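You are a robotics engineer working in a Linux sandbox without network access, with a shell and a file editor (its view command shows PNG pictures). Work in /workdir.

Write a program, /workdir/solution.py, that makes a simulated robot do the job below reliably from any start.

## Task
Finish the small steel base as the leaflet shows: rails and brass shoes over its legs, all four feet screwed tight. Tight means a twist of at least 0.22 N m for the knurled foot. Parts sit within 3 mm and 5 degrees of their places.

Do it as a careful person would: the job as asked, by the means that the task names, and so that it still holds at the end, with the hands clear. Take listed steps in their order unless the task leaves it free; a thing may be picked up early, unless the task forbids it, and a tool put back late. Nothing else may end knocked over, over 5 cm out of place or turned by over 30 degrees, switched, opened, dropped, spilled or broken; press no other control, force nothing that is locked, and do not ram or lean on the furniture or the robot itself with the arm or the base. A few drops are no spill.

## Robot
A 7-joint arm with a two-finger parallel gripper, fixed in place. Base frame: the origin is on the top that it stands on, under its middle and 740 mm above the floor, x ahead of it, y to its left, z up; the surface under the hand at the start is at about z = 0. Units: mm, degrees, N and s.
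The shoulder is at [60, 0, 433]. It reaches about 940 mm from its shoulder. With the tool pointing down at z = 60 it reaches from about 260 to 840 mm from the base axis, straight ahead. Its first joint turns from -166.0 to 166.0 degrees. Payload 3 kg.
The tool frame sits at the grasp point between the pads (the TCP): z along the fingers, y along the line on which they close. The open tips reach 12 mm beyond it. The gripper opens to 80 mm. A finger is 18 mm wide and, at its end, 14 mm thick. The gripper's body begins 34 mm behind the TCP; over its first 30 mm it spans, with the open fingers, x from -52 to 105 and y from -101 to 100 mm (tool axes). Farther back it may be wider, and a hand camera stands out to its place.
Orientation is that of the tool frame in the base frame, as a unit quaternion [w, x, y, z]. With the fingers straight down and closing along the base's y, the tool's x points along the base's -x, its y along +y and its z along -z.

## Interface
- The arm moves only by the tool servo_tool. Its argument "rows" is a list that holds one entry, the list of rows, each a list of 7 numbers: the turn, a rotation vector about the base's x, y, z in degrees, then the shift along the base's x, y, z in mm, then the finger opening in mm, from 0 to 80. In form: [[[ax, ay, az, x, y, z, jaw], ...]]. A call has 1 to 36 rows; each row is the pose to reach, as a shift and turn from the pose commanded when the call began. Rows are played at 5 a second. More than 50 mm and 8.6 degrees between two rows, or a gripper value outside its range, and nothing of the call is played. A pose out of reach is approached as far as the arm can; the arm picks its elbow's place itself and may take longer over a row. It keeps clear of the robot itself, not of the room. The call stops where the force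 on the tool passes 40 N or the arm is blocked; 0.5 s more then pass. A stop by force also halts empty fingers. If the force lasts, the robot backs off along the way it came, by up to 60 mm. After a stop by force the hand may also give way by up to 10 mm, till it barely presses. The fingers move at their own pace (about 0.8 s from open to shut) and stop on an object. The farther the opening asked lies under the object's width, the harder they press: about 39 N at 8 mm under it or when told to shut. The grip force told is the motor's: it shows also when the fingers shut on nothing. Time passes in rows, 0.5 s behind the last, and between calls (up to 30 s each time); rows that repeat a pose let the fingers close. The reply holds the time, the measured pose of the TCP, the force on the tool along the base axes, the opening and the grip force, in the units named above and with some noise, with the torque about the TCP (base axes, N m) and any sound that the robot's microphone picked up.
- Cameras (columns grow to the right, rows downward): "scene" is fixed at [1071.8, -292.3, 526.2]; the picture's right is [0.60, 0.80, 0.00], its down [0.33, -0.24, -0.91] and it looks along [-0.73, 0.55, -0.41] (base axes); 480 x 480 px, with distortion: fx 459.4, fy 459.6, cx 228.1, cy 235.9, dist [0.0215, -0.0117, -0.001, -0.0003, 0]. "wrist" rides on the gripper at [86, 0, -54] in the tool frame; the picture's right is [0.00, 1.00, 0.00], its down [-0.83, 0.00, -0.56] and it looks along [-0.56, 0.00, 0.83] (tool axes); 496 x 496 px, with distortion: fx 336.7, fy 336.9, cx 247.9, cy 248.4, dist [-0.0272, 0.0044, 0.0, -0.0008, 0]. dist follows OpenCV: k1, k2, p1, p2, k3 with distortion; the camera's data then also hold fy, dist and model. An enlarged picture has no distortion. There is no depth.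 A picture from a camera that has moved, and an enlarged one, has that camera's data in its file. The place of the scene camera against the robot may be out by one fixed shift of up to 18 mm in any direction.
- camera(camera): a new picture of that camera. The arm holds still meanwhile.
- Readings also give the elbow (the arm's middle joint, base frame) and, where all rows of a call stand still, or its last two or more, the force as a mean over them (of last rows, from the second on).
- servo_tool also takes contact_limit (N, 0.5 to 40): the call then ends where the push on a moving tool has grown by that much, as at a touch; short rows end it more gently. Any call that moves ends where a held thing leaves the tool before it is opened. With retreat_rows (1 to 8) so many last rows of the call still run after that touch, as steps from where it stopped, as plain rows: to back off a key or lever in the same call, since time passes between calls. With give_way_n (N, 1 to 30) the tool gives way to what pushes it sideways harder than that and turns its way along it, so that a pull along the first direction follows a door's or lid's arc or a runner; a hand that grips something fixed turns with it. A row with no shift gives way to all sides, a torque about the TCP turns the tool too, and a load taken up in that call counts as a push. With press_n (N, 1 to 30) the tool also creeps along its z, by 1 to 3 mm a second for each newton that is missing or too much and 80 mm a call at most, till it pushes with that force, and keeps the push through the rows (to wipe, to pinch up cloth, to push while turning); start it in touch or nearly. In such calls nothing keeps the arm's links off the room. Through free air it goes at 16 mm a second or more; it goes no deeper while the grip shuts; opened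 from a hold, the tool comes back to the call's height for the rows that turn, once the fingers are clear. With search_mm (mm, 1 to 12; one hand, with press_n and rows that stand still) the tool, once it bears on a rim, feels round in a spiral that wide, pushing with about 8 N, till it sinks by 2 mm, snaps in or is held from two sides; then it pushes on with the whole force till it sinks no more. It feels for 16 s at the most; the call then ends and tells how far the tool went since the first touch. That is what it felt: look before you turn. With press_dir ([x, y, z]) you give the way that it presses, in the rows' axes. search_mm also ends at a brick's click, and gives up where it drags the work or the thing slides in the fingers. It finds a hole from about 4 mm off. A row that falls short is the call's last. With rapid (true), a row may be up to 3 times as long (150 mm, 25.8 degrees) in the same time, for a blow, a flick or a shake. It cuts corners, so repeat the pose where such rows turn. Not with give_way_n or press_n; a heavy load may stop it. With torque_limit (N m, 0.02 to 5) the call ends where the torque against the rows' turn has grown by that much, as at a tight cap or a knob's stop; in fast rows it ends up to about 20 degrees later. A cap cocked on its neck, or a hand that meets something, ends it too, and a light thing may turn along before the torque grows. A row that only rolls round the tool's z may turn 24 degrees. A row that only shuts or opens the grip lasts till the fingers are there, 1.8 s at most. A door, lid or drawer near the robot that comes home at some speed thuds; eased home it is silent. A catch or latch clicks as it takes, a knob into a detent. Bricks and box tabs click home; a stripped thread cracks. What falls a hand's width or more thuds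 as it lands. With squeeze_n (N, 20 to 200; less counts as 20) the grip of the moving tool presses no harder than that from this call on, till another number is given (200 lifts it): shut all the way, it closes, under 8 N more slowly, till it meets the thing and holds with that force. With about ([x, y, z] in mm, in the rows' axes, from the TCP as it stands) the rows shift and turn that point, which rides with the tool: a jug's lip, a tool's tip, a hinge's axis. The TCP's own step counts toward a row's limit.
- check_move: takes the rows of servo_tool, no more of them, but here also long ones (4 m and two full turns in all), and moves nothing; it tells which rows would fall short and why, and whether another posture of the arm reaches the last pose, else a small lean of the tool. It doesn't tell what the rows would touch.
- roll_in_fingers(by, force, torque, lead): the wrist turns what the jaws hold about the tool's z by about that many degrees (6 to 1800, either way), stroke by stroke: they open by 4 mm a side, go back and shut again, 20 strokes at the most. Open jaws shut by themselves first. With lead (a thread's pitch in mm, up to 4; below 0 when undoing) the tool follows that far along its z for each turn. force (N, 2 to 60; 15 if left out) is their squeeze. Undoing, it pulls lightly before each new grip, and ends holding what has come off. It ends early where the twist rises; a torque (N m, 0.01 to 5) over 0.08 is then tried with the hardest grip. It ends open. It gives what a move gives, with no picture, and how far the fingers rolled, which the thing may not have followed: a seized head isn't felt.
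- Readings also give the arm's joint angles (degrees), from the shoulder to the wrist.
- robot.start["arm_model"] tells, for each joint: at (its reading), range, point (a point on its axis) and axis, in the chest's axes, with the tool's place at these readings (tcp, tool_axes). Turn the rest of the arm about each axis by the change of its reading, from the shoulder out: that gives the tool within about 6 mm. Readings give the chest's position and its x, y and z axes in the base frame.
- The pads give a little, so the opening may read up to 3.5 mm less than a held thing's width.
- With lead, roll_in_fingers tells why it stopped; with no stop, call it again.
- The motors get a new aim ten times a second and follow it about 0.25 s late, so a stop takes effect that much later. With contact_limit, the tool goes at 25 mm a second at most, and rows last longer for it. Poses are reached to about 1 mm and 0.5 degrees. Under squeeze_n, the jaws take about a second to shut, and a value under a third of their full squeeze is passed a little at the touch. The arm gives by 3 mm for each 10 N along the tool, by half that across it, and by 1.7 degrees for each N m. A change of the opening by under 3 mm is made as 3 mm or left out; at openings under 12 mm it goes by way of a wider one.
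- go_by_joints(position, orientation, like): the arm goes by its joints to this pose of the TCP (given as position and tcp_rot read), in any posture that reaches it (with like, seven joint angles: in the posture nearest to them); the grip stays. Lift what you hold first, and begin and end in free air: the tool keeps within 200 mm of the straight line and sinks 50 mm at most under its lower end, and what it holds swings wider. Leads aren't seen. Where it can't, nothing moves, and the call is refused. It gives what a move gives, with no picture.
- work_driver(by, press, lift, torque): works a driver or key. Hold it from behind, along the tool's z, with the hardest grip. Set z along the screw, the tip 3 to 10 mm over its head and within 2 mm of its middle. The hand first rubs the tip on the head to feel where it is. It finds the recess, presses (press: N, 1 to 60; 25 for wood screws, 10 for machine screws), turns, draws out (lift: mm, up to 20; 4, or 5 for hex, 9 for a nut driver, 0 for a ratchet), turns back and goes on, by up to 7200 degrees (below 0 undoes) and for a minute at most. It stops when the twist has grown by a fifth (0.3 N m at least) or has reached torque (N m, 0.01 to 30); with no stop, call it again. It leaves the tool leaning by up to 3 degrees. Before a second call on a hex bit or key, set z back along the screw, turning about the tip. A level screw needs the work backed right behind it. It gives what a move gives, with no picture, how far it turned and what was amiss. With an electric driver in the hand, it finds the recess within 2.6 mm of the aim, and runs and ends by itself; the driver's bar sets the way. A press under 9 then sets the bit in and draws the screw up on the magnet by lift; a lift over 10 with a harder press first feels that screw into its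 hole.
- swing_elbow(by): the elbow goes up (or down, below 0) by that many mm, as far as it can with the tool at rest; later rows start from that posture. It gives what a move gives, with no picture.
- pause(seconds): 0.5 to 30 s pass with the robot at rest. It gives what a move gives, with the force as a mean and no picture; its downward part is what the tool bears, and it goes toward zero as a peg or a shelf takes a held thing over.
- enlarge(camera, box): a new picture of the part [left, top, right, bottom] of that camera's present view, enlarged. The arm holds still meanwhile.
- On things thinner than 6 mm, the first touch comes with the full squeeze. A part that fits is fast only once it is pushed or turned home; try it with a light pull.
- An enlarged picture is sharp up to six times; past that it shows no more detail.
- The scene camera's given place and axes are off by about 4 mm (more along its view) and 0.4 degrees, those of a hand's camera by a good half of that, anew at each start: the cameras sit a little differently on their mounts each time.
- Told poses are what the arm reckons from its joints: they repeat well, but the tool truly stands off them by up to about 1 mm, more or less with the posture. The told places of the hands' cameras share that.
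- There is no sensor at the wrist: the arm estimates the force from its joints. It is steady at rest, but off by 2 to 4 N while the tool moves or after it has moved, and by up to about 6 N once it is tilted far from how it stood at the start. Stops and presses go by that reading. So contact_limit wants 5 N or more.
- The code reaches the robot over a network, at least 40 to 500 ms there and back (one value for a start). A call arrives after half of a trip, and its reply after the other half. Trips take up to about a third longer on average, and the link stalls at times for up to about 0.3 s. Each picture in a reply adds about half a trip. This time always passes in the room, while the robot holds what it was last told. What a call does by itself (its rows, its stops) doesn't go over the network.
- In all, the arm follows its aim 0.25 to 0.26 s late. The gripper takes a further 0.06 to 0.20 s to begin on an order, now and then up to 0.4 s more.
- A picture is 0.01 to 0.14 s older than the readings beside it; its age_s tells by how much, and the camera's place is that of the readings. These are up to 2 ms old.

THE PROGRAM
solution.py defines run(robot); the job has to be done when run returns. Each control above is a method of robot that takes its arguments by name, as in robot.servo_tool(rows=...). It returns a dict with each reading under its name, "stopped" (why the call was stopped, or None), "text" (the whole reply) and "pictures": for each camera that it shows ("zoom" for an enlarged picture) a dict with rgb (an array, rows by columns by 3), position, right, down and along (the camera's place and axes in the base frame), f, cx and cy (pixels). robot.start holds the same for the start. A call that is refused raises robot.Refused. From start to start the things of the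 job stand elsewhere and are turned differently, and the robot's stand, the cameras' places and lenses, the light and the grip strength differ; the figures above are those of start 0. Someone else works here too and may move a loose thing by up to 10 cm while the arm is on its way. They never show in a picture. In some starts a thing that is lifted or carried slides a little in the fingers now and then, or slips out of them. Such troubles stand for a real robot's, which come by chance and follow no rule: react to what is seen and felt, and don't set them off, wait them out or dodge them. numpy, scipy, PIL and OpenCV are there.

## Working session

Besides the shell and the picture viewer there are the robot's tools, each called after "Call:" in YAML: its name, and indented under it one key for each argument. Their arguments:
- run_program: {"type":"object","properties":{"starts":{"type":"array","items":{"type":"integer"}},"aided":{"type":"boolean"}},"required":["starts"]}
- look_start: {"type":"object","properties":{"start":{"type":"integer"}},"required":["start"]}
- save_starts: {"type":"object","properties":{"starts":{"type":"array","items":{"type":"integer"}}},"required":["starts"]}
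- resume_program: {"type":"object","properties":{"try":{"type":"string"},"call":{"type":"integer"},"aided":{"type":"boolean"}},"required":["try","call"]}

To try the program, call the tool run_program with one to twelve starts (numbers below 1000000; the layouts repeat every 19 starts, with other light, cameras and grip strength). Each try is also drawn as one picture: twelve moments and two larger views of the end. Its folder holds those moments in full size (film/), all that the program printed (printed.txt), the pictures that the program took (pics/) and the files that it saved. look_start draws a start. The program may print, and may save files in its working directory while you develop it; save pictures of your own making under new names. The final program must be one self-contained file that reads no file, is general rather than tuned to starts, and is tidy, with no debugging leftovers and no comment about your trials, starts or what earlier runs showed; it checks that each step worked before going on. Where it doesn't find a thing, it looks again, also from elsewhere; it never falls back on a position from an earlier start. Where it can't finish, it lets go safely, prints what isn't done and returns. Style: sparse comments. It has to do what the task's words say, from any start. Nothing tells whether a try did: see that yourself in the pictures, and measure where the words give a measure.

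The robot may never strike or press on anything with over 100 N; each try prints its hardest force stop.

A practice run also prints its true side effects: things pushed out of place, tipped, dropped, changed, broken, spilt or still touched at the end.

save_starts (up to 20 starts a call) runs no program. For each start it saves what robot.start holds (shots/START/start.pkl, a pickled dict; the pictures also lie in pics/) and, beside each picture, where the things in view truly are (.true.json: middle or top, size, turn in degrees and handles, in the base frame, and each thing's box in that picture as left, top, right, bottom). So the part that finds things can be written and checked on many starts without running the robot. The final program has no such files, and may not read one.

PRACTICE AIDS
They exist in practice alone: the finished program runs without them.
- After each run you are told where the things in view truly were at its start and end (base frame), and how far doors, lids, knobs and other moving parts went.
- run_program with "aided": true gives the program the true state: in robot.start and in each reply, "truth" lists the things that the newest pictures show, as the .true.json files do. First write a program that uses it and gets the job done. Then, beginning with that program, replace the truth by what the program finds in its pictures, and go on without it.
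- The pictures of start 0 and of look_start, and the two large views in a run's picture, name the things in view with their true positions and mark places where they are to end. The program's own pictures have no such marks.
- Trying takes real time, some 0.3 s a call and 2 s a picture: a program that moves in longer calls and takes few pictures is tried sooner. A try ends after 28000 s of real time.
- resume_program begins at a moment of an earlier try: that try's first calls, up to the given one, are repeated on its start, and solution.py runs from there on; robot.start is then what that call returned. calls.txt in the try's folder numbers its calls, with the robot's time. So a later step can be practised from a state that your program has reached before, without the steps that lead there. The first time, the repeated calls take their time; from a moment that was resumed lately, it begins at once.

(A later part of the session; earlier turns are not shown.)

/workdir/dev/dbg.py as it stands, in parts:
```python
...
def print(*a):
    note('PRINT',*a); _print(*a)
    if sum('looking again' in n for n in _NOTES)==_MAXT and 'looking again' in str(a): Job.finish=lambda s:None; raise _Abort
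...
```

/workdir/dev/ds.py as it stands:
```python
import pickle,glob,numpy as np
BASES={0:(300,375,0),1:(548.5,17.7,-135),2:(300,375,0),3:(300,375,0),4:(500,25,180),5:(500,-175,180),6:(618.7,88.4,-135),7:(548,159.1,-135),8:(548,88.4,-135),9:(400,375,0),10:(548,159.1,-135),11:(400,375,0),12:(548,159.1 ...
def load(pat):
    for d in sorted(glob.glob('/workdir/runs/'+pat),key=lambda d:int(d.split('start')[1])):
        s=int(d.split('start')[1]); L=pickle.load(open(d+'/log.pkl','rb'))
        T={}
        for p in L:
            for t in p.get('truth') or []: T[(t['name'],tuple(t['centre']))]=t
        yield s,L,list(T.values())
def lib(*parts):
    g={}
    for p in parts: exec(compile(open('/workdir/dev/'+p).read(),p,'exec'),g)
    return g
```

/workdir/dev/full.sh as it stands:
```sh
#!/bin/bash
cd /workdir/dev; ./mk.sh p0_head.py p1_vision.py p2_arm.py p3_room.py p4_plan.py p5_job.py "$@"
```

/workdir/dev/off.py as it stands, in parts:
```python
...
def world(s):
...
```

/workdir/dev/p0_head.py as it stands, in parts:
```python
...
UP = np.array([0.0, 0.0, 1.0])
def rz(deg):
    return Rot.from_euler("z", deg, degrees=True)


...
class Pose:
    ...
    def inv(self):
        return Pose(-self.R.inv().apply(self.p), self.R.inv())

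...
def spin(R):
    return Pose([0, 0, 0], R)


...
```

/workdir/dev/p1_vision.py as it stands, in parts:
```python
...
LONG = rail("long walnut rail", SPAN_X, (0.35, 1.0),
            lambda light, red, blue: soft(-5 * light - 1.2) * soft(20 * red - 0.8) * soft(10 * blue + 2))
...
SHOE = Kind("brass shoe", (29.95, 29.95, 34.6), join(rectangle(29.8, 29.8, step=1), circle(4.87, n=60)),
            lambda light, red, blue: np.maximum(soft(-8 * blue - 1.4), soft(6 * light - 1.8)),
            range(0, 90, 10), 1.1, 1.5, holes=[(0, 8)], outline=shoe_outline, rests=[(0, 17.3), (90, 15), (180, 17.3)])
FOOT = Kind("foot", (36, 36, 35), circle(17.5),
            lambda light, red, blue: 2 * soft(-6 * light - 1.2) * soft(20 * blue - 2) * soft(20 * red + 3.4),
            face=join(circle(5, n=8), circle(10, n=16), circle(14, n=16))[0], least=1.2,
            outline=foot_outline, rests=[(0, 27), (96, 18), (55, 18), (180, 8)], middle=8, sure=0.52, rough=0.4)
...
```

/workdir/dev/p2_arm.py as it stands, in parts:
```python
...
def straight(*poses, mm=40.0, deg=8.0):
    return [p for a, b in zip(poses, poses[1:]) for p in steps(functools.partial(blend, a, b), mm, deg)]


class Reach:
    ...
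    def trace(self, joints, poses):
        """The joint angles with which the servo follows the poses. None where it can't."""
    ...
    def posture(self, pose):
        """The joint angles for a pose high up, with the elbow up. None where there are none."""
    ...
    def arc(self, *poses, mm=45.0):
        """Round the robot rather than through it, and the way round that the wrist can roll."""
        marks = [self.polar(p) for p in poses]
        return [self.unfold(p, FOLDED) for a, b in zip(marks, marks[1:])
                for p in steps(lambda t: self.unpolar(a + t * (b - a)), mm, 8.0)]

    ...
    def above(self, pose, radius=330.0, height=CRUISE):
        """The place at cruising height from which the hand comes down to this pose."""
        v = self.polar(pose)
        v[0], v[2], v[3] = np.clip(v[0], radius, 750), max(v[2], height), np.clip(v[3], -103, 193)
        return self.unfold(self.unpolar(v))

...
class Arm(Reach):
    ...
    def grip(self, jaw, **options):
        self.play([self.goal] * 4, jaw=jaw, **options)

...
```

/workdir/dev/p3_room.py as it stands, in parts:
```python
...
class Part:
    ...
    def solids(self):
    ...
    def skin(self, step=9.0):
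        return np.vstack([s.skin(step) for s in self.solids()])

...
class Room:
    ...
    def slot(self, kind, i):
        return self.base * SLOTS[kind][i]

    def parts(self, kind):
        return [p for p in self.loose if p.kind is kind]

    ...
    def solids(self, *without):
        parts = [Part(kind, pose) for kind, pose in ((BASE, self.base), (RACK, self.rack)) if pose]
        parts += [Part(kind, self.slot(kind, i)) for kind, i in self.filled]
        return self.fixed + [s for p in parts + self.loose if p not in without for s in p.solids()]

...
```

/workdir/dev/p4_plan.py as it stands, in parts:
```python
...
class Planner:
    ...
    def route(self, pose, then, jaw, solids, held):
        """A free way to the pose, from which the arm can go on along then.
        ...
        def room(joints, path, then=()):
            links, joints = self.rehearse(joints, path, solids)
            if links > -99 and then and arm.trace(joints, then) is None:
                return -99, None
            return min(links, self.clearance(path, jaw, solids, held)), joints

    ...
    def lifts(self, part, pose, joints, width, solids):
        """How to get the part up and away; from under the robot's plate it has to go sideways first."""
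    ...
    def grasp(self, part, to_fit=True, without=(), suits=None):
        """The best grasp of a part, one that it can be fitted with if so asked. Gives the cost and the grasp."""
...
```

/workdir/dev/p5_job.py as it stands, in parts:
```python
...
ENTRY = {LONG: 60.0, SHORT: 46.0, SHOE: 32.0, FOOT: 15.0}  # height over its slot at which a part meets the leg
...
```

```bash
cd /workdir/dev; cat off.py; cat p1_vision.py
```

```text
# offline planner test on true layouts
from ds import *
import maps,sys,time
g=lib('p0_head.py','p1_vision.py','p2_arm.py','p3_room.py','p4_plan.py','p5_job.py'); g['note']=lambda *a:None; globals().update(g)
np.set_printoptions(suppress=True,linewidth=200,precision=0)
class R:
    def __init__(s,n): s.start=pickle.load(open(f'/workdir/shots/{n}/start.pkl','rb'))
def world(s):
    job=Job(R(s)); room=job.room; b=BASES[s]; room.base=Pose([b[0],b[1],140],rz(b[2])); room.fixed+=[Solid(*r,room.base*p) for *r,p in BEHIND]; room.rack=room.base*Pose([213,-166,-121])
    ij=np.stack(np.meshgrid(np.arange(361),np.arange(361)),-1)*5+room.CORNER; q=room.base.inv()(np.c_[ij.reshape(-1,2),np.zeros(361*361)]).reshape(361,361,3)
    room.table=(q[...,1]>-420)&(q[...,1]<300)&(np.abs(q[...,0])<650)&~((q[...,1]>153)&(q[...,0]<-90))
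    for t in maps.truth(s):
        K={'long':LONG,'shor':SHORT,'bras':SHOE,'knur':FOOT}.get(t['name'][:4])
        if K:
            tilt=t['tilt']; P=Pose(np.array(t['centre'])-UP*.4*(K is FOOT),rz(t['yaw'])*ry(tilt))*Pose([0,0,K.size[2]/2])
            p=Part(K,P)
            if all(norm(p.middle-o.middle)>10 for o in room.loose): room.loose.append(p)
    if s==18: room.loose+=[Part(SHOE,Pose([177,188,34.6],rz(25))),Part(FOOT,Pose([175,90,35]))]
    return job
def dry(job):
    room=job.room; pl=job.planner; out=[]
    def pick(G):
        job.held,job.grip=G.part,G.grip; K=G.part.kind
        out.append(f"{K.name[:2]}/t{slant(-(G.part.pose*G.grip).axis(2)):.0f}{'j%d'%(G.jaw-G.width) if G.jaw-G.width<13 else ''}{'L' if len(G.lifts)>2 else ''}"); return True
    def install():
        K=job.held.kind; c,(i,_)=pl.seat(K,job.grip,K.size[1]+10); room.filled.add((K,i)); room.loose.remove(job.held); job.held=None
        if c>8: out.append(f'seat{c:.0f}')
    def set_down(lean,**w):
        p=job.held; m=p.middle; T=pl.berth(p,job.grip,lean,**w); p.pose=T*job.grip.inv(); job.held=None
        if lean==TIPPING: p.pose=p.kind.lying(p.middle,bearing(p.pose.axis(2)),*p.kind.rests[1])
        out.append(f"MOVE{lean} {m[:2]}>{p.middle[:2]}")
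    def tow(p):
        G=pl.tow(p)
        if G: pose=p.pose*G.grip; m,y=p.middle,p.pose.yaw; p.pose=G.lifts[-1]*p.pose+UP*-2.5; out.append(f"TOW t{slant(-pose.axis(2)):.0f} sp{job.arm.spare(pose):.0f} {(p.middle-m)[:2]} {wrap(p.pose.yaw-y):.0f}")
        return bool(G)
    job.pick,job.set_down,job.tow,job.install,job.survey,job.aim=pick,set_down,tow,install,lambda *k:None,lambda *k:None
    for K in SLOTS:
        for n in range(14):
            if not(room.parts(K) and room.open_slots(K)): break
            t0=time.time()
            try: job.advance(K)
            except Trouble as e: out.append(f"FAIL {e} {[p.middle for p in room.parts(K)]}"); break
            finally:
                if time.time()-t0>15: out.append(f"[{time.time()-t0:.0f}s]")
        else: out.append('LOOP')
    return ' '.join(out).replace('. ',' ').replace('.]',']')
if __name__=='__main__':
    for s in map(int,sys.argv[1:]): print(s,dry(world(s)),flush=True)
# ---------------------------------------------------------------- seeing

class View:
    """A picture and its camera; mount corrects the camera's told turn and place."""

    def __init__(self, picture, mount=np.zeros(6), fingers=()):
        self.picture, self.fingers = picture, list(fingers)
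        self.rgb = np.asarray(picture["rgb"], np.float32)
        self.size = self.rgb.shape[0]
        told = Rot.from_matrix(np.array([picture[k] for k in ("right", "down", "along")]).T)
        self.pose = Pose(picture["position"], told) * Pose(mount[3:], Rot.from_rotvec(mount[:3], degrees=True))
        self.eye, self.axes = self.pose.p, self.pose.R.as_matrix()
        self.f = np.array([picture["f"], picture.get("fy", picture["f"])])
        self.centre = np.array([picture["cx"], picture["cy"]])
        self.dist = picture.get("dist")

    @functools.lru_cache(8)
    def smooth(self, blur):
        return cv2.GaussianBlur(np.log(self.rgb + 40.0), (0, 0), blur)

    def project(self, points):
        c = (np.asarray(points, float) - self.eye) @ self.axes
        x, y = (np.clip(c[..., i] / np.maximum(c[..., 2], 1.0), -1.5, 1.5) for i in (0, 1))
        if self.dist is not None:
            k1, k2, p1, p2, k3 = self.dist
            r2 = x * x + y * y
            k = 1 + r2 * (k1 + r2 * (k2 + r2 * k3))
            x, y = x * k + 2 * p1 * x * y + p2 * (r2 + 2 * x * x), y * k + p1 * (r2 + 2 * y * y) + 2 * p2 * x * y
        return np.stack([x, y], -1) * self.f + self.centre

    def scale(self, point):
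        """Pixels per mm at this point."""
        return self.f[0] / max((point - self.eye) @ self.axes[:, 2], 1.0)

    def shows(self, points, margin=2):
        uv = self.project(points)
        return ((uv > margin) & (uv < self.size - 1 - margin)).all(-1)

    def ground(self, z):
        """Where the middle of the view meets this height."""
        return self.eye + self.axes[:, 2] * (z - self.eye[2]) / min(self.axes[2, 2], -0.3) * [1, 1, 0] + UP * (z - self.eye[2])


def sample(image, uv):
    uv = uv.astype(np.float32)
    return cv2.remap(image, uv[..., 0], uv[..., 1], cv2.INTER_LINEAR, borderMode=cv2.BORDER_REPLICATE)


def tones(rgb):
    """Log brightness, redness and blueness: light and colour cast only shift them."""
    c = np.log(rgb + 8.0)
    return np.stack([c.mean(-1), c[..., 0] - c[..., 1], c[..., 2] - c[..., 1]], -1)


class Plan:
    """A picture redrawn from straight above, true to scale at one height, less what the solids hide."""

    def __init__(self, view, centre, half, step, solids=()):
        self.step, self.corner = step, np.array([centre[0] - half, centre[1] - half, centre[2]], float)
        self.eye, n = view.eye, int(2 * half / step) + 1
        points = self.point(np.stack(np.meshgrid(np.arange(n), np.arange(n)), -1))
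        blur = 0.4 * step * view.scale(np.asarray(centre, float))
        rgb = cv2.GaussianBlur(view.rgb, (0, 0), blur) if 0.6 < blur < 12 else view.rgb
        self.rgb, self.in_view = sample(rgb, view.project(points)), view.shows(points)
        self.seen = self.in_view & ~self.shade(solids)

    def point(self, cells):
        cells = np.asarray(cells, float) * self.step
        return self.corner + np.concatenate([cells, 0 * cells[..., :1]], -1)

    def cells(self, points):
        return np.rint((points - self.corner)[:, :2] / self.step).astype(np.int32)

    def flatten(self, points):
        """Where the lines of sight through the points meet this height."""
        drop = np.maximum(self.eye[2] - points[:, 2:], 10.0)
        return self.eye + (points - self.eye) * (self.eye[2] - self.corner[2]) / drop

    def shade(self, solids):
        mask = np.zeros(self.in_view.shape, np.uint8)
        for solid in solids:
            points = solid.skin(solid.half[0] / 2 if solid.is_round else 1e4)
            if points[:, 2].max() > self.corner[2] + 3:
                points[:, 2] = np.maximum(points[:, 2], self.corner[2])
                cv2.fillConvexPoly(mask, cv2.convexHull(self.cells(self.flatten(points))), 1)
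        return mask > 0

    def grain(self):
        """The direction of the edges, as a vector at twice their angle."""
        c = np.log(self.rgb + 25.0)
        gx, gy = (cv2.Sobel(c, cv2.CV_32F, *d, scale=1 / 8) for d in ((1, 0), (0, 1)))
        a, b = (gx * gx - gy * gy).sum(-1), (2 * gx * gy).sum(-1)
        return (np.dstack([a, b]) * (self.seen / (np.hypot(a, b) + 0.003))[..., None]).astype(np.float32)

    def stamp(self, points, weights):
        cells = np.rint(points[:, :2] / self.step).astype(int)
        r = np.abs(cells).max() + 1
        stamp = np.zeros((2 * r + 1, 2 * r + 1), np.float32)
        np.add.at(stamp, (cells[:, 1] + r, cells[:, 0] + r), weights)
        return stamp

    def match(self, points, tangents):
        """How well the outline lies on edges when it is shifted to each cell."""
        twice, weight = 2 * np.arctan2(tangents[:, 1], tangents[:, 0]), np.hypot(*tangents[:, :2].T)
        return sum(cv2.filter2D(self.grain[..., i], -1, self.stamp(points, -f(twice) * weight / weight.sum()),
                                borderType=cv2.BORDER_CONSTANT) for i, f in enumerate((np.cos, np.sin)))

    def peaks(self, kind, table=None, ease=1.0):
        """Places where the outline and the tint of the kind's top both fit, the best first."""
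        if table is not None:
            tint = (kind.tint(*np.moveaxis(tones(self.rgb) - table, -1, 0)) * self.seen).astype(np.float32)
            area = np.vstack([kind.face, kind.around])
            weights = np.repeat([1 / len(kind.face), -1 / len(kind.around)], [len(kind.face), len(kind.around)])
        best, turn = np.full(self.seen.shape, -1.0, np.float32), np.zeros(self.seen.shape)
        for yaw in kind.yaws:
            score = self.match(*map(rz(yaw).apply, kind.edges))
            if table is not None:
                score += cv2.filter2D(tint, -1, self.stamp(rz(yaw).apply(area), weights), borderType=cv2.BORDER_CONSTANT)
            turn[score > best] = yaw
            best = np.maximum(best, score)
        k = 2 * int(kind.apart / self.step) + 1
        rows, cols = np.nonzero((best >= cv2.dilate(best, np.ones((k, k)))) & (best > ease * kind.least))
        return [Pose(self.point([c, r]), rz(turn[r, c])) for r, c in sorted(zip(rows, cols), key=lambda i: -best[i])]

    def align(self, kind, pose, doubt):
        """Shifts the pose to where its whole outline fits best. Gives how well, and the pose."""
        points, tangents = kind.outline(pose.inv()(self.eye))
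        points, ahead = self.flatten(pose(points)), self.flatten(pose(points + 0.2 * tangents))
        n, k = len(self.seen) // 2, int(doubt / self.step)
        score = cv2.GaussianBlur(self.match(points - self.point([n, n]), ahead - points), (0, 0), 0.7)
        score = score[n - k:n + k + 1, n - k:n + k + 1]
        row, col = np.unravel_index(score.argmax(), score.shape)
        nearer = (self.eye[2] - pose(kind.middle)[2]) / (self.eye[2] - self.corner[2])
        return score.max(), pose + np.array([col - k, row - k, 0]) * self.step * nearer


def line(a, b, step=1.5):
    a, b = np.array(a, float), np.array(b, float)
    n = max(int(norm(b - a) / step), 2)
    return a + np.outer(np.linspace(0, 1, n), b - a), np.tile((b - a) / norm(b - a), (n, 1))


def join(*edges):
    return tuple(np.vstack(e) for e in zip(*edges))


def rectangle(length, width, x=0.0, y=0.0, z=0.0, step=1.5, trim=2.0):
    a, b = length / 2, width / 2
    return join(*(line((x + trim - a, y + s * b, z), (x + a - trim, y + s * b, z), step) for s in (-1, 1)),
                *(line((x + s * a, y + trim - b, z), (x + s * a, y + b - trim, z), step) for s in (-1, 1)))


def circle(radius, x=0.0, y=0.0, z=0.0, n=40):
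    t = np.arange(n) * 2 * np.pi / n
    return np.c_[x + radius * np.cos(t), y + radius * np.sin(t), z + 0 * t], np.c_[-np.sin(t), np.cos(t), 0 * t]


def patch(length, width, step=4.0):
    x, y = (np.linspace(-s / 2, s / 2, int(s / step) + 2) for s in (length, width))
    return np.array([[a, b, 0.0] for a in x for b in y])


def crests(view, points, tangents, reach, fewest):
    """Looks reach mm, or fewest pixels, to both sides of an outline for edges that run along it.

    Gives for each point its normal in the picture and its weight, then the steps (px) and the slopes across it.
    """
    uv, scale = view.project(points), view.scale(points.mean(0))
    t = view.project(points + 0.2 * tangents) - uv
    length = np.linalg.norm(t, axis=1, keepdims=True) + 1e-9
    t /= length
    normals, steps = np.c_[-t[:, 1], t[:, 0]], np.linspace(-1, 1, 41) * max(reach * scale, fewest)
    spacing = steps[1] - steps[0]
    image = view.smooth(round(max(1.0, 0.9 * spacing), 1))

    def slopes(uv):
        along = np.linspace(-1, 1, 5) * max(0.4 * scale, 2.0)
        profile = np.mean([sample(image, (uv + a * t)[:, None] + steps[:, None] * normals[:, None]) for a in along], 0)
        return np.linalg.norm(np.gradient(profile, axis=1), axis=2) * max(1.5, spacing) / spacing

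    slope, grain = slopes(uv), np.median(slopes(np.random.default_rng(0).uniform(0, view.size, uv.shape)))
    crest = np.pad((slope[:, 1:-1] >= slope[:, :-2]) & (slope[:, 1:-1] > slope[:, 2:]), ((0, 0), (1, 1)))
    return normals, length[:, 0] / (0.2 * scale), steps, slope, crest, grain


def visible(view, outline, pose, solids):
    points, tangents = outline(pose.inv()(view.eye))
    keep = view.shows(pose(points), 4) & ~hidden(view.eye, pose(points), [*solids, *view.fingers])
    return points[keep], pose.R.apply(tangents[keep])


def support(view, outline, pose, solids=(), give=0.45):
    """The share of the outline that lies on sharp edges, for each direction in the picture."""
    points, tangents = visible(view, outline, pose, solids)
    if len(points) < 12:
        return np.zeros(8)
    normals, weight, steps, slope, crest, grain = crests(view, pose(points), tangents, 4 * give, 9)
    scale = view.scale(pose(points).mean(0))
    near = np.abs(steps) < give * scale + 0.8
    k = int(max(max(5, 1.5 * scale) / (steps[1] - steps[0]), 4))
    flanks = np.lib.stride_tricks.sliding_window_view(np.pad(slope, ((0, 0), (k, k)), "edge"), k + 1, 1).min(2)
    found = np.clip(((slope - 2.0 * np.maximum(flanks[:, k:], flanks[:, :-k]) - 1.5 * grain) * crest)[:, near].max(1) / 0.012, 0, 1)
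    weight = weight[:, None] * (normals @ circle(1, n=16)[0][:8, :2].T) ** 2
    return found @ weight / (weight.sum(0) + 0.5)


def fit(view, outline, pose, slack, reaches, solids=(), give=0.45):
    """Moves the pose till its outline lies on the picture's edges. Gives the least share found, and the pose.

    slack: how far it may shift (mm) and turn (degrees) along its own axes; reaches: how far edges are sought.
    """
    slack, x = np.array(slack, float), np.zeros(6)

    def moved(x):
        return pose * Pose(x[:3] * slack[:3], Rot.from_rotvec(x[3:] * slack[3:], degrees=True))

    for reach in reaches:
        own, tangents = visible(view, outline, moved(x), solids)
        if len(own) < 12:
            return 0.0, pose
        points, n = moved(x)(own), np.arange(len(own))
        normals, weight, steps, slope, crest, grain = crests(view, points, tangents, reach, 4)
        i = 1 + np.argmax((crest * np.sqrt(np.maximum(slope - 2 * grain, 0)) * np.exp(-(steps / steps[-1]) ** 2))[:, 1:-1], axis=1)
        left, mid, right = slope[n, i - 1], slope[n, i], slope[n, i + 1]
        uv, scale = view.project(points), view.scale(points.mean(0))
        offset = (steps[i] + (steps[1] - steps[0]) * np.clip(0.5 * (left - right) / (left - 2 * mid + right - 1e-9), -1, 1)) / scale
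        jac = np.array([((view.project(moved(x + d)(own)) - uv) * normals).sum(1) for d in np.eye(6) * 0.01]).T / (0.01 * scale)
        weight = weight * np.clip((mid - 2.2 * grain) / 0.02, 0, 1) * crest[n, i] * 30 / (weight.sum() * (0.25 * reach) ** 2)
        step = np.zeros(6)
        for width in np.geomspace(0.6, 0.2, 6) * reach:
            trust = weight / (1 + ((offset - jac @ step) / max(width, 0.7 / scale)) ** 2) ** 2
            step = np.linalg.solve(jac.T @ (jac * trust[:, None]) + np.eye(6), jac.T @ (trust * offset) - x)
        x = x + step
    return support(view, outline, moved(x), solids, give).min(), moved(x)


def best_of(fits):
    return max(fits, key=lambda f: f[0])


def box_edges(size, radius, eye):
    """The edges of a box with rounded edges, its top at z = 0, as seen from the eye."""
    core, middle, edges = size / 2 - radius, -UP * size[2] / 2, []
    for along, signs in itertools.product(range(3), itertools.product((-1, 1), repeat=2)):
        u, (a, b) = np.eye(3)[along], np.eye(3)[[along - 1, along - 2]] * np.array(signs)[:, None]
        centre = middle + core * (a + b)
        out = np.cross(u, eye - centre)
        out *= np.sign(out @ (a + b)) / (norm(out) + 1e-9)
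        faces = [side for side in (a, b) if (eye - centre) @ side > radius]
        if len(faces) == 2:
            front = max(faces, key=lambda side: (eye - centre) @ side)
            out = (a + b + front) / np.sqrt(5)
        if faces:
            points, tangents = line(*(centre + radius * out + s * u * (core - 1) for s in (-1, 1)), 1.0)
            edges.append((points, tangents * (0.5 if len(faces) == 2 or (eye - centre) @ faces[0] < 0.5 * norm(eye) else 1)))
    return join(*edges)


def turned_edges(profile, eye, n):
    """The outline of a convex turned shape, given by radii and heights from the top down, as seen from the eye."""
    corners = np.array([(0, profile[0][1]), *profile, (0, profile[-1][1])], float)
    edges = []
    for before, (r, z), after in zip(corners, corners[1:], corners[2:]):
        points, tangents = circle(r, z=z, n=n)
        out, up = points[:, :2] @ eye[:2] / r - r, eye[2] - z
        faces = [dr * up - dz * out > 0 for dr, dz in ((r, z) - before, after - (r, z))]
        edges.append((points[faces[0] != faces[1]], tangents[faces[0] != faces[1]]))
        if after[0] == r and norm(eye[:2]) > max(r, 0.25 * abs(up)):
            for side in (-1, 1):
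                p = rz(bearing(eye) + side * np.degrees(np.arccos(r / norm(eye[:2])))).apply([r, 0, 0])
                edges.append(line(p + UP * z, p + UP * after[1], 1.3))
    return join(*edges)


def foot_outline(eye):
    edges, others = [], []
    for profile, n in (([(16.5, 0), (18, -2), (18, -14)], 80), ([(8.5, -16), (8.5, -20)], 36),
                       ([(3.7, -21), (3.7, -33.5), (2.9, -35)], 18)):
        points, tangents = turned_edges(profile, eye, n)
        rays = points[:, None] + np.linspace(1, 45, 30)[:, None] * ((eye - points) / norm(eye))[:, None]
        keep = ~np.any([s.distance(rays).min(1) < 0.5 for s in others] or [np.zeros(len(points))], axis=0)
        edges.append((points[keep], tangents[keep]))
        others.append(Solid(profile[1][0], profile[1][0], (profile[-1][1], profile[0][1]), is_round=True))
    return join(*edges)


def shoe_outline(eye):
    edges, height, aside = [box_edges(SHOE.size, 1.3, eye)], SHOE.size[2], norm(eye[:2])
    if eye[2] > 0.2 * aside:
        edges.append(circle(4.87, n=60))
    if -height - eye[2] > 0.2 * aside:
        edges.append(rectangle(25.4, 25.4, z=-height, step=2.0))
    return join(*edges)


def soft(x):
    return np.clip(0.5 + x, 0.0, 1.0)


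class Kind:
    """A sort of thing. Its frame lies in the middle of its top face, with x along its length.

    edges, face and tint describe its top; rests lists how it can lie: its tilt and the height of its middle.
    sure is the share of its outline that has to be seen, rough how far its edges may stray from that.
    """

    def __init__(self, name, size, edges, tint=None, yaws=(0,), least=1.0, step=2.0, apart=16.0, holes=(), face=None,
                 outline=None, rests=None, middle=None, sure=0.62, rough=0.0):
        self.name, self.size, self.edges, self.tint, self.yaws = name, np.array(size, float), edges, tint, yaws
        self.least, self.step, self.apart, self.outline = least, step, apart, outline or (lambda eye: edges)
        self.sure, self.rough = sure, rough
        self.middle, self.rests = -UP * (middle or size[2] / 2), rests or [(0, size[2] / 2)]
        self.face = patch(size[0] - 6, size[1] - 6) if face is None else face
        self.around = rectangle(size[0] + 12, size[1] + 12, step=4)[0]
        for x, width in holes:
            self.face = self.face[np.abs(self.face - [x, 0, 0]).max(1) > width / 2 + 2]
            self.around = np.vstack([self.around, patch(width - 5, width - 5, 3) + [x, 0, 0]])

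    def lying(self, xy, yaw, tilt, height):
        return Pose([xy[0], xy[1], height], rz(yaw) * ry(tilt)) * Pose(-self.middle)


def rail_outline(span, upper, lower, eye):
    """upper and lower are the weights of the two edges of a wall that is in view."""
    edges, drop = [], 13 / (max(eye[2], 1) + 13)
    for x, half, facing in ((0, (span / 2 + 28, 22), 1), (span / 2, (13, 13), -1), (-span / 2, (13, 13), -1)):
        for out in np.array([[1, 0, 0], [-1, 0, 0], [0, 1, 0], [0, -1, 0]]):
            middle, along = [x, 0, -0.55] + out * [*half, 0], np.cross(UP, out) * [half[0] - 1.5, half[1] - 1.5, 0]
            points, tangents = line(middle - along, middle + along, 1.0 if facing < 0 or out[0] else 2.5)
            wall = facing * (eye - middle) @ out * drop > 0.7
            edges.append((points, tangents * (upper if wall else 1)))
            if wall:
                through = np.abs(points + (eye - points) * drop - [x, 0, 0])[:, :2].max(1) < (12.3 if facing < 0 else 1e4)
                edges.append((points[through] - 12.9 * UP, tangents[through] * lower))
    return join(*edges)


def rail(name, span, weights, tint):
    holes = [(s * span / 2, 26) for s in (-1, 1)]
    edges = join(rectangle(span + 55.6, 43.6), *(rectangle(w, w, x, step=0.8) for x, w in holes))
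    return Kind(name, (span + 56, 44, 14), edges, tint, range(0, 180, 3), 0.85, 2.5, 30, holes,
                outline=functools.partial(rail_outline, span, *weights), sure=0.44)


LONG = rail("long walnut rail", SPAN_X, (0.35, 1.0),
            lambda light, red, blue: soft(-5 * light - 1.2) * soft(20 * red - 0.8) * soft(10 * blue + 2))
SHORT = rail("short maple rail", SPAN_Y, (1.0, 0.25),
             lambda light, red, blue: np.clip(2 * light - 5 * blue, -0.4, 1.2) * soft(10 * blue + 3))
SHOE = Kind("brass shoe", (29.95, 29.95, 34.6), join(rectangle(29.8, 29.8, step=1), circle(4.87, n=60)),
            lambda light, red, blue: np.maximum(soft(-8 * blue - 1.4), soft(6 * light - 1.8)),
            range(0, 90, 10), 1.1, 1.5, holes=[(0, 8)], outline=shoe_outline, rests=[(0, 17.3), (90, 15), (180, 17.3)])
FOOT = Kind("foot", (36, 36, 35), circle(17.5),
            lambda light, red, blue: 2 * soft(-6 * light - 1.2) * soft(20 * blue - 2) * soft(20 * red + 3.4),
            face=join(circle(5, n=8), circle(10, n=16), circle(14, n=16))[0], least=1.2,
            outline=foot_outline, rests=[(0, 27), (96, 18), (55, 18), (180, 8)], middle=8, sure=0.52, rough=0.4)
RACK = Kind("rack", (247, 47, 19), join(rectangle(243, 42), *(circle(4.6, x) for x in (-100.5, -33.5, 33.5, 100.5))),
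            lambda light, red, blue: soft(-15 * red - 2.4), range(0, 180, 2), 0.9, 2.5, 100)
BASE = Kind("base", (274, 184, LEG_TOP),
            join(*(line((-105, s * y, 0), (105, s * y, 0)) for s in (-1, 1) for y in (69, 91)),
                 *(line((s * x, -60, 0), (s * x, 60, 0)) for s in (-1, 1) for x in (114, 136))),
            yaws=range(0, 180, 3), least=0.45, apart=60)
RING = Kind("ring", (13, 13, 1), join(circle(6.5), circle(4.15)), least=0.4, step=0.4, apart=5)
BORE = Kind("shoe's bore", (10, 10, 1), circle(4.87, n=60), least=0.35, step=0.4, apart=5)
HEAD = Kind("foot's head", (36, 36, 14), circle(17), lambda light, red, blue: soft(10 * blue), least=0.25, step=0.8, apart=6,
            face=FOOT.face, outline=functools.partial(turned_edges, [(16.5, 0), (18, -2), (18, -14)], n=80))
RAILS = (LONG, SHORT)


def fit_held(view, kind, before, hand, solids):
    """Fits a part in the fingers, which may have slid or pitched there. Gives the share found, and the pose."""
    slack, give = (3, 3, 3, 3, 3, 0) if kind is FOOT else (3, 1.5, 3, 1.5, 3, 1), 0.45 + kind.rough

    def refit(start, reach):
        share, pose = fit(view, kind.outline, start, slack, (reach, 1.2, 0.7, 0.45), solids, give)
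        slide = norm(pose(before.inv()(hand.p)) - hand.p)
        return share - min(0.03 * slide, 0.25) - 0.004 * angle(pose.R, before.R), share, pose

    fits = [refit(before, 2.5)]
    for pitch in (0, -5, 5, -11, 11, -19, 19, -30, 30, -42, 42):
        if best_of(fits)[1] > (0.8 if pitch in (0, -5, 5) else 0.68):
            break
        pose = hand * spin(ry(pitch)) * hand.inv() * before
        if kind in RAILS:
            pose = fit(view, kind.outline, pose, (0, *slack[1:]), (5, 2.5, 1))[1]
        slid = [pose + (pose.axis(0) if kind in RAILS else view.axes[:, 1]) * s for s in np.arange(-14, 14.1, 1.0)]
        slid.sort(key=lambda p: -support(view, kind.outline, p, give=0.7).mean())
        fits += [refit(p, 2) for p in slid[:3]]
    _, share, pose = best_of(fits)
    return share, pose
```

```bash
cd /workdir/dev; cat > t.py <<'E'
from off import *
import off
for s in (0,6,10,17):
    job=world(s); room=job.room; pl=job.planner; arm=job.arm
    for K in (LONG,SHOE,FOOT):
        for p in room.parts(K)[:2]:
            G=pl.grasp(p)
            if not G: print(s,K.name,'no grasp'); continue
            G=G[1]; pose=G.lifts[-1]*p.pose*G.grip
            top=arm.above(pose); j=arm.trace(arm.posture(top),arm.arc(top,pose))
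            arm.goal=pose; arm.joints=j[-1]
            c,(i,turn)=pl.seat(K,G.grip,K.size[1]+10)
            seat=room.slot(K,i)*spin(rz(turn)); over=(seat+UP*(ENTRY[K]+22))*G.grip
            t0=time.time()
            r=pl.route(over,straight(over,seat*G.grip),G.width,room.solids(p),Part(K,G.grip.inv()).skin(14))
            if r is None: print(s,K.name,'NO ROUTE'); continue
            path=r[0]+r[2]; q=room.base.inv()([x.p for x in path]); 
            print(s,K.name[:5],len(path),'swing' if r[1] else '', 'over',int(((np.abs(q[:,:2])<(137,92)).all(1)).sum()),f'{time.time()-t0:.1f}s',q[::max(len(q)//5,1)].round().tolist(),flush=True)
E
timeout 550 python3 t.py
```

```text
0 long walnut rail no grasp
0 long  63  over 5 0.5s [[-306.0, 89.0, -17.0], [-291.0, 78.0, 75.0], [-247.0, 39.0, 75.0], [-197.0, -24.0, 75.0], [-173.0, -71.0, 75.0], [-69.0, -80.0, 75.0]]
0 brass 42  over 4 0.3s [[124.0, -287.0, -15.0], [184.0, -222.0, 75.0], [192.0, -81.0, 75.0], [182.0, 126.0, 75.0], [32.0, 132.0, 75.0], [-125.0, 80.0, 75.0]]
0 brass 55  over 4 0.3s [[-52.0, -133.0, -13.0], [13.0, -107.0, 75.0], [164.0, -129.0, 75.0], [195.0, 43.0, 75.0], [64.0, 136.0, 75.0]]
0 foot 7  over 2 0.2s [[32.0, -144.0, -15.0], [44.0, -135.0, -6.0], [63.0, -122.0, 9.0], [86.0, -106.0, 26.0], [105.0, -93.0, 40.0], [118.0, -85.0, 50.0], [125.0, -80.0, 55.0]]
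0 foot 8  over 2 0.2s [[176.0, -219.0, -16.0], [173.0, -205.0, -8.0], [168.0, -182.0, 3.0], [158.0, -153.0, 17.0], [147.0, -124.0, 32.0], [137.0, -102.0, 43.0], [130.0, -88.0, 50.0], [125.0, -80.0, 55.0]]
6 long  45  over 4 0.2s [[-204.0, -3.0, -23.0], [-201.0, -37.0, 75.0], [-181.0, -132.0, 75.0], [-11.0, -109.0, 75.0], [180.0, -135.0, 75.0]]
6 long walnut rail no grasp
6 brass 11  over 2 0.2s [[-88.0, -294.0, -21.0], [-98.0, -266.0, -11.0], [-112.0, -213.0, 7.0], [-122.0, -149.0, 28.0], [-125.0, -103.0, 42.0], [-125.0, -80.0, 49.0]]
6 brass 29  over 7 0.3s [[-143.0, -181.0, -8.0], [-142.0, -177.0, 75.0], [-141.0, -160.0, 75.0], [-136.0, -130.0, 75.0], [-130.0, -100.0, 75.0], [-126.0, -84.0, 75.0]]
6 foot 33  over 3 0.3s [[-50.0, -137.0, -5.0], [-8.0, -129.0, 75.0], [159.0, -131.0, 75.0], [165.0, -82.0, 75.0], [169.0, 96.0, 75.0], [133.0, 89.0, 75.0]]
6 foot 33  over 3 0.3s [[42.0, -176.0, -5.0], [3.0, -167.0, 75.0], [-159.0, -138.0, 75.0], [-189.0, -79.0, 75.0], [-187.0, 96.0, 75.0], [-134.0, 88.0, 75.0]]
10 long  47  over 4 0.3s [[-207.0, -9.0, -23.0], [-203.0, -36.0, 75.0], [-183.0, -124.0, 75.0], [-79.0, -122.0, 75.0], [161.0, -132.0, 75.0], [69.0, -80.0, 56.0]]
10 long walnut rail no grasp
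10 brass 9  over 3 0.2s [[-23.0, -167.0, -20.0], [-11.0, -157.0, -14.0], [7.0, -142.0, -6.0], [32.0, -125.0, 6.0], [59.0, -108.0, 19.0], [85.0, -96.0, 30.0], [104.0, -87.0, 39.0], [117.0, -83.0, 45.0], [125.0, -80.0, 49.0]]
10 brass 18  over 2 0.2s [[-30.0, -247.0, -8.0], [-30.0, -247.0, 75.0], [0.0, -216.0, 75.0], [73.0, -162.0, 75.0], [138.0, -133.0, 75.0], [140.0, -104.0, 75.0]]
10 foot 24  over 2 0.3s [[166.0, -202.0, -10.0], [130.0, -198.0, 75.0], [130.0, -186.0, 75.0], [131.0, -159.0, 75.0], [135.0, -132.0, 75.0], [138.0, -120.0, 75.0]]
10 foot 20  over 2 0.2s [[-105.0, -216.0, -5.0], [-96.0, -211.0, 75.0], [-22.0, -171.0, 75.0], [100.0, -133.0, 75.0], [157.0, -127.0, 75.0]]
17 long  45  over 4 0.2s [[-203.0, 32.0, -23.0], [-198.0, -14.0, 75.0], [-181.0, -131.0, 75.0], [-11.0, -109.0, 75.0], [180.0, -135.0, 75.0]]
17 long walnut rail no grasp
17 brass 10  over 3 0.2s [[-85.0, -181.0, -8.0], [-85.0, -181.0, 60.0], [-91.0, -171.0, 75.0], [-113.0, -116.0, 75.0], [-125.0, -80.0, 75.0]]
17 brass 19  over 3 0.3s [[85.0, -271.0, -15.0], [48.0, -265.0, 50.0], [27.0, -257.0, 75.0], [-12.0, -225.0, 75.0], [-74.0, -157.0, 75.0], [-114.0, -99.0, 75.0], [-125.0, -80.0, 49.0]]
17 foot 35  over 3 0.3s [[161.0, -323.0, -10.0], [129.0, -292.0, 75.0], [171.0, -149.0, 75.0], [161.0, -55.0, 75.0], [177.0, 126.0, 75.0]]
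17 foot 33  over 3 0.3s [[23.0, -260.0, -5.0], [-15.0, -242.0, 75.0], [-162.0, -149.0, 75.0], [-189.0, -79.0, 75.0], [-187.0, 96.0, 75.0], [-134.0, 88.0, 75.0]]
```

```bash
cd /workdir/dev; sed -i 's/^_MAXT=5/_MAXT=9/' dbg.py; ./full.sh; cat sm.sh tw.py
```

```text
#!/bin/bash
# sm.sh RUN [pattern]
for d in $(ls -d /workdir/runs/$1_start* | sort -t t -k3 -n); do echo "== $(basename $d) $(tail -1 $d/notes.txt) picks=$(grep -c PICK $d/notes.txt)"; grep -E "${2:-PRINT|STOPPED|SOUND|DRAG|refused}" $d/notes.txt | cut -c1-${3:-150} | sed 's/ c=[0-9]*//'; done
# true turn of each foot between its drop-in and the end (deg beyond 1440)
import pickle,glob,sys,re,numpy as np
for d in sorted(glob.glob(f'/workdir/runs/{sys.argv[1]}*'),key=lambda d:int(d.split('start')[1])):
    L=pickle.load(open(d+'/log.pkl','rb')); feet=[]; by=0
    for p in L:
        for t in p['truth'] or []:
            if 'base' in t['name']: by=t['yaw']
        for t in p['truth'] or []:
            if 'foot' in t['name'] and 140<t['centre'][2]<154 and t['tilt']<8:
                f=next((f for f in feet if np.hypot(*(np.array(t['centre'][:2])-f[-1][0]))<45),None)
                if f is None: feet.append(f:=[])
                f.append((np.array(t['centre'][:2]),t['centre'][2],t['yaw']-by,p['n']))
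    out=[]
    for f in feet:
        hi=[x for x in f if x[1]>=150]; lo=[x for x in f if x[1]<148]
        if hi and lo: out.append(f"{(hi[-1][2]-lo[-1][2])%360:.0f}(z{hi[-1][1]:.0f})")
    ff=[float(x) for x in re.findall(r'finger_force: ([\d.]+)',open(d+'/spy.txt').read())]
    print(d[-7:],'grip',max(ff),*out)
```

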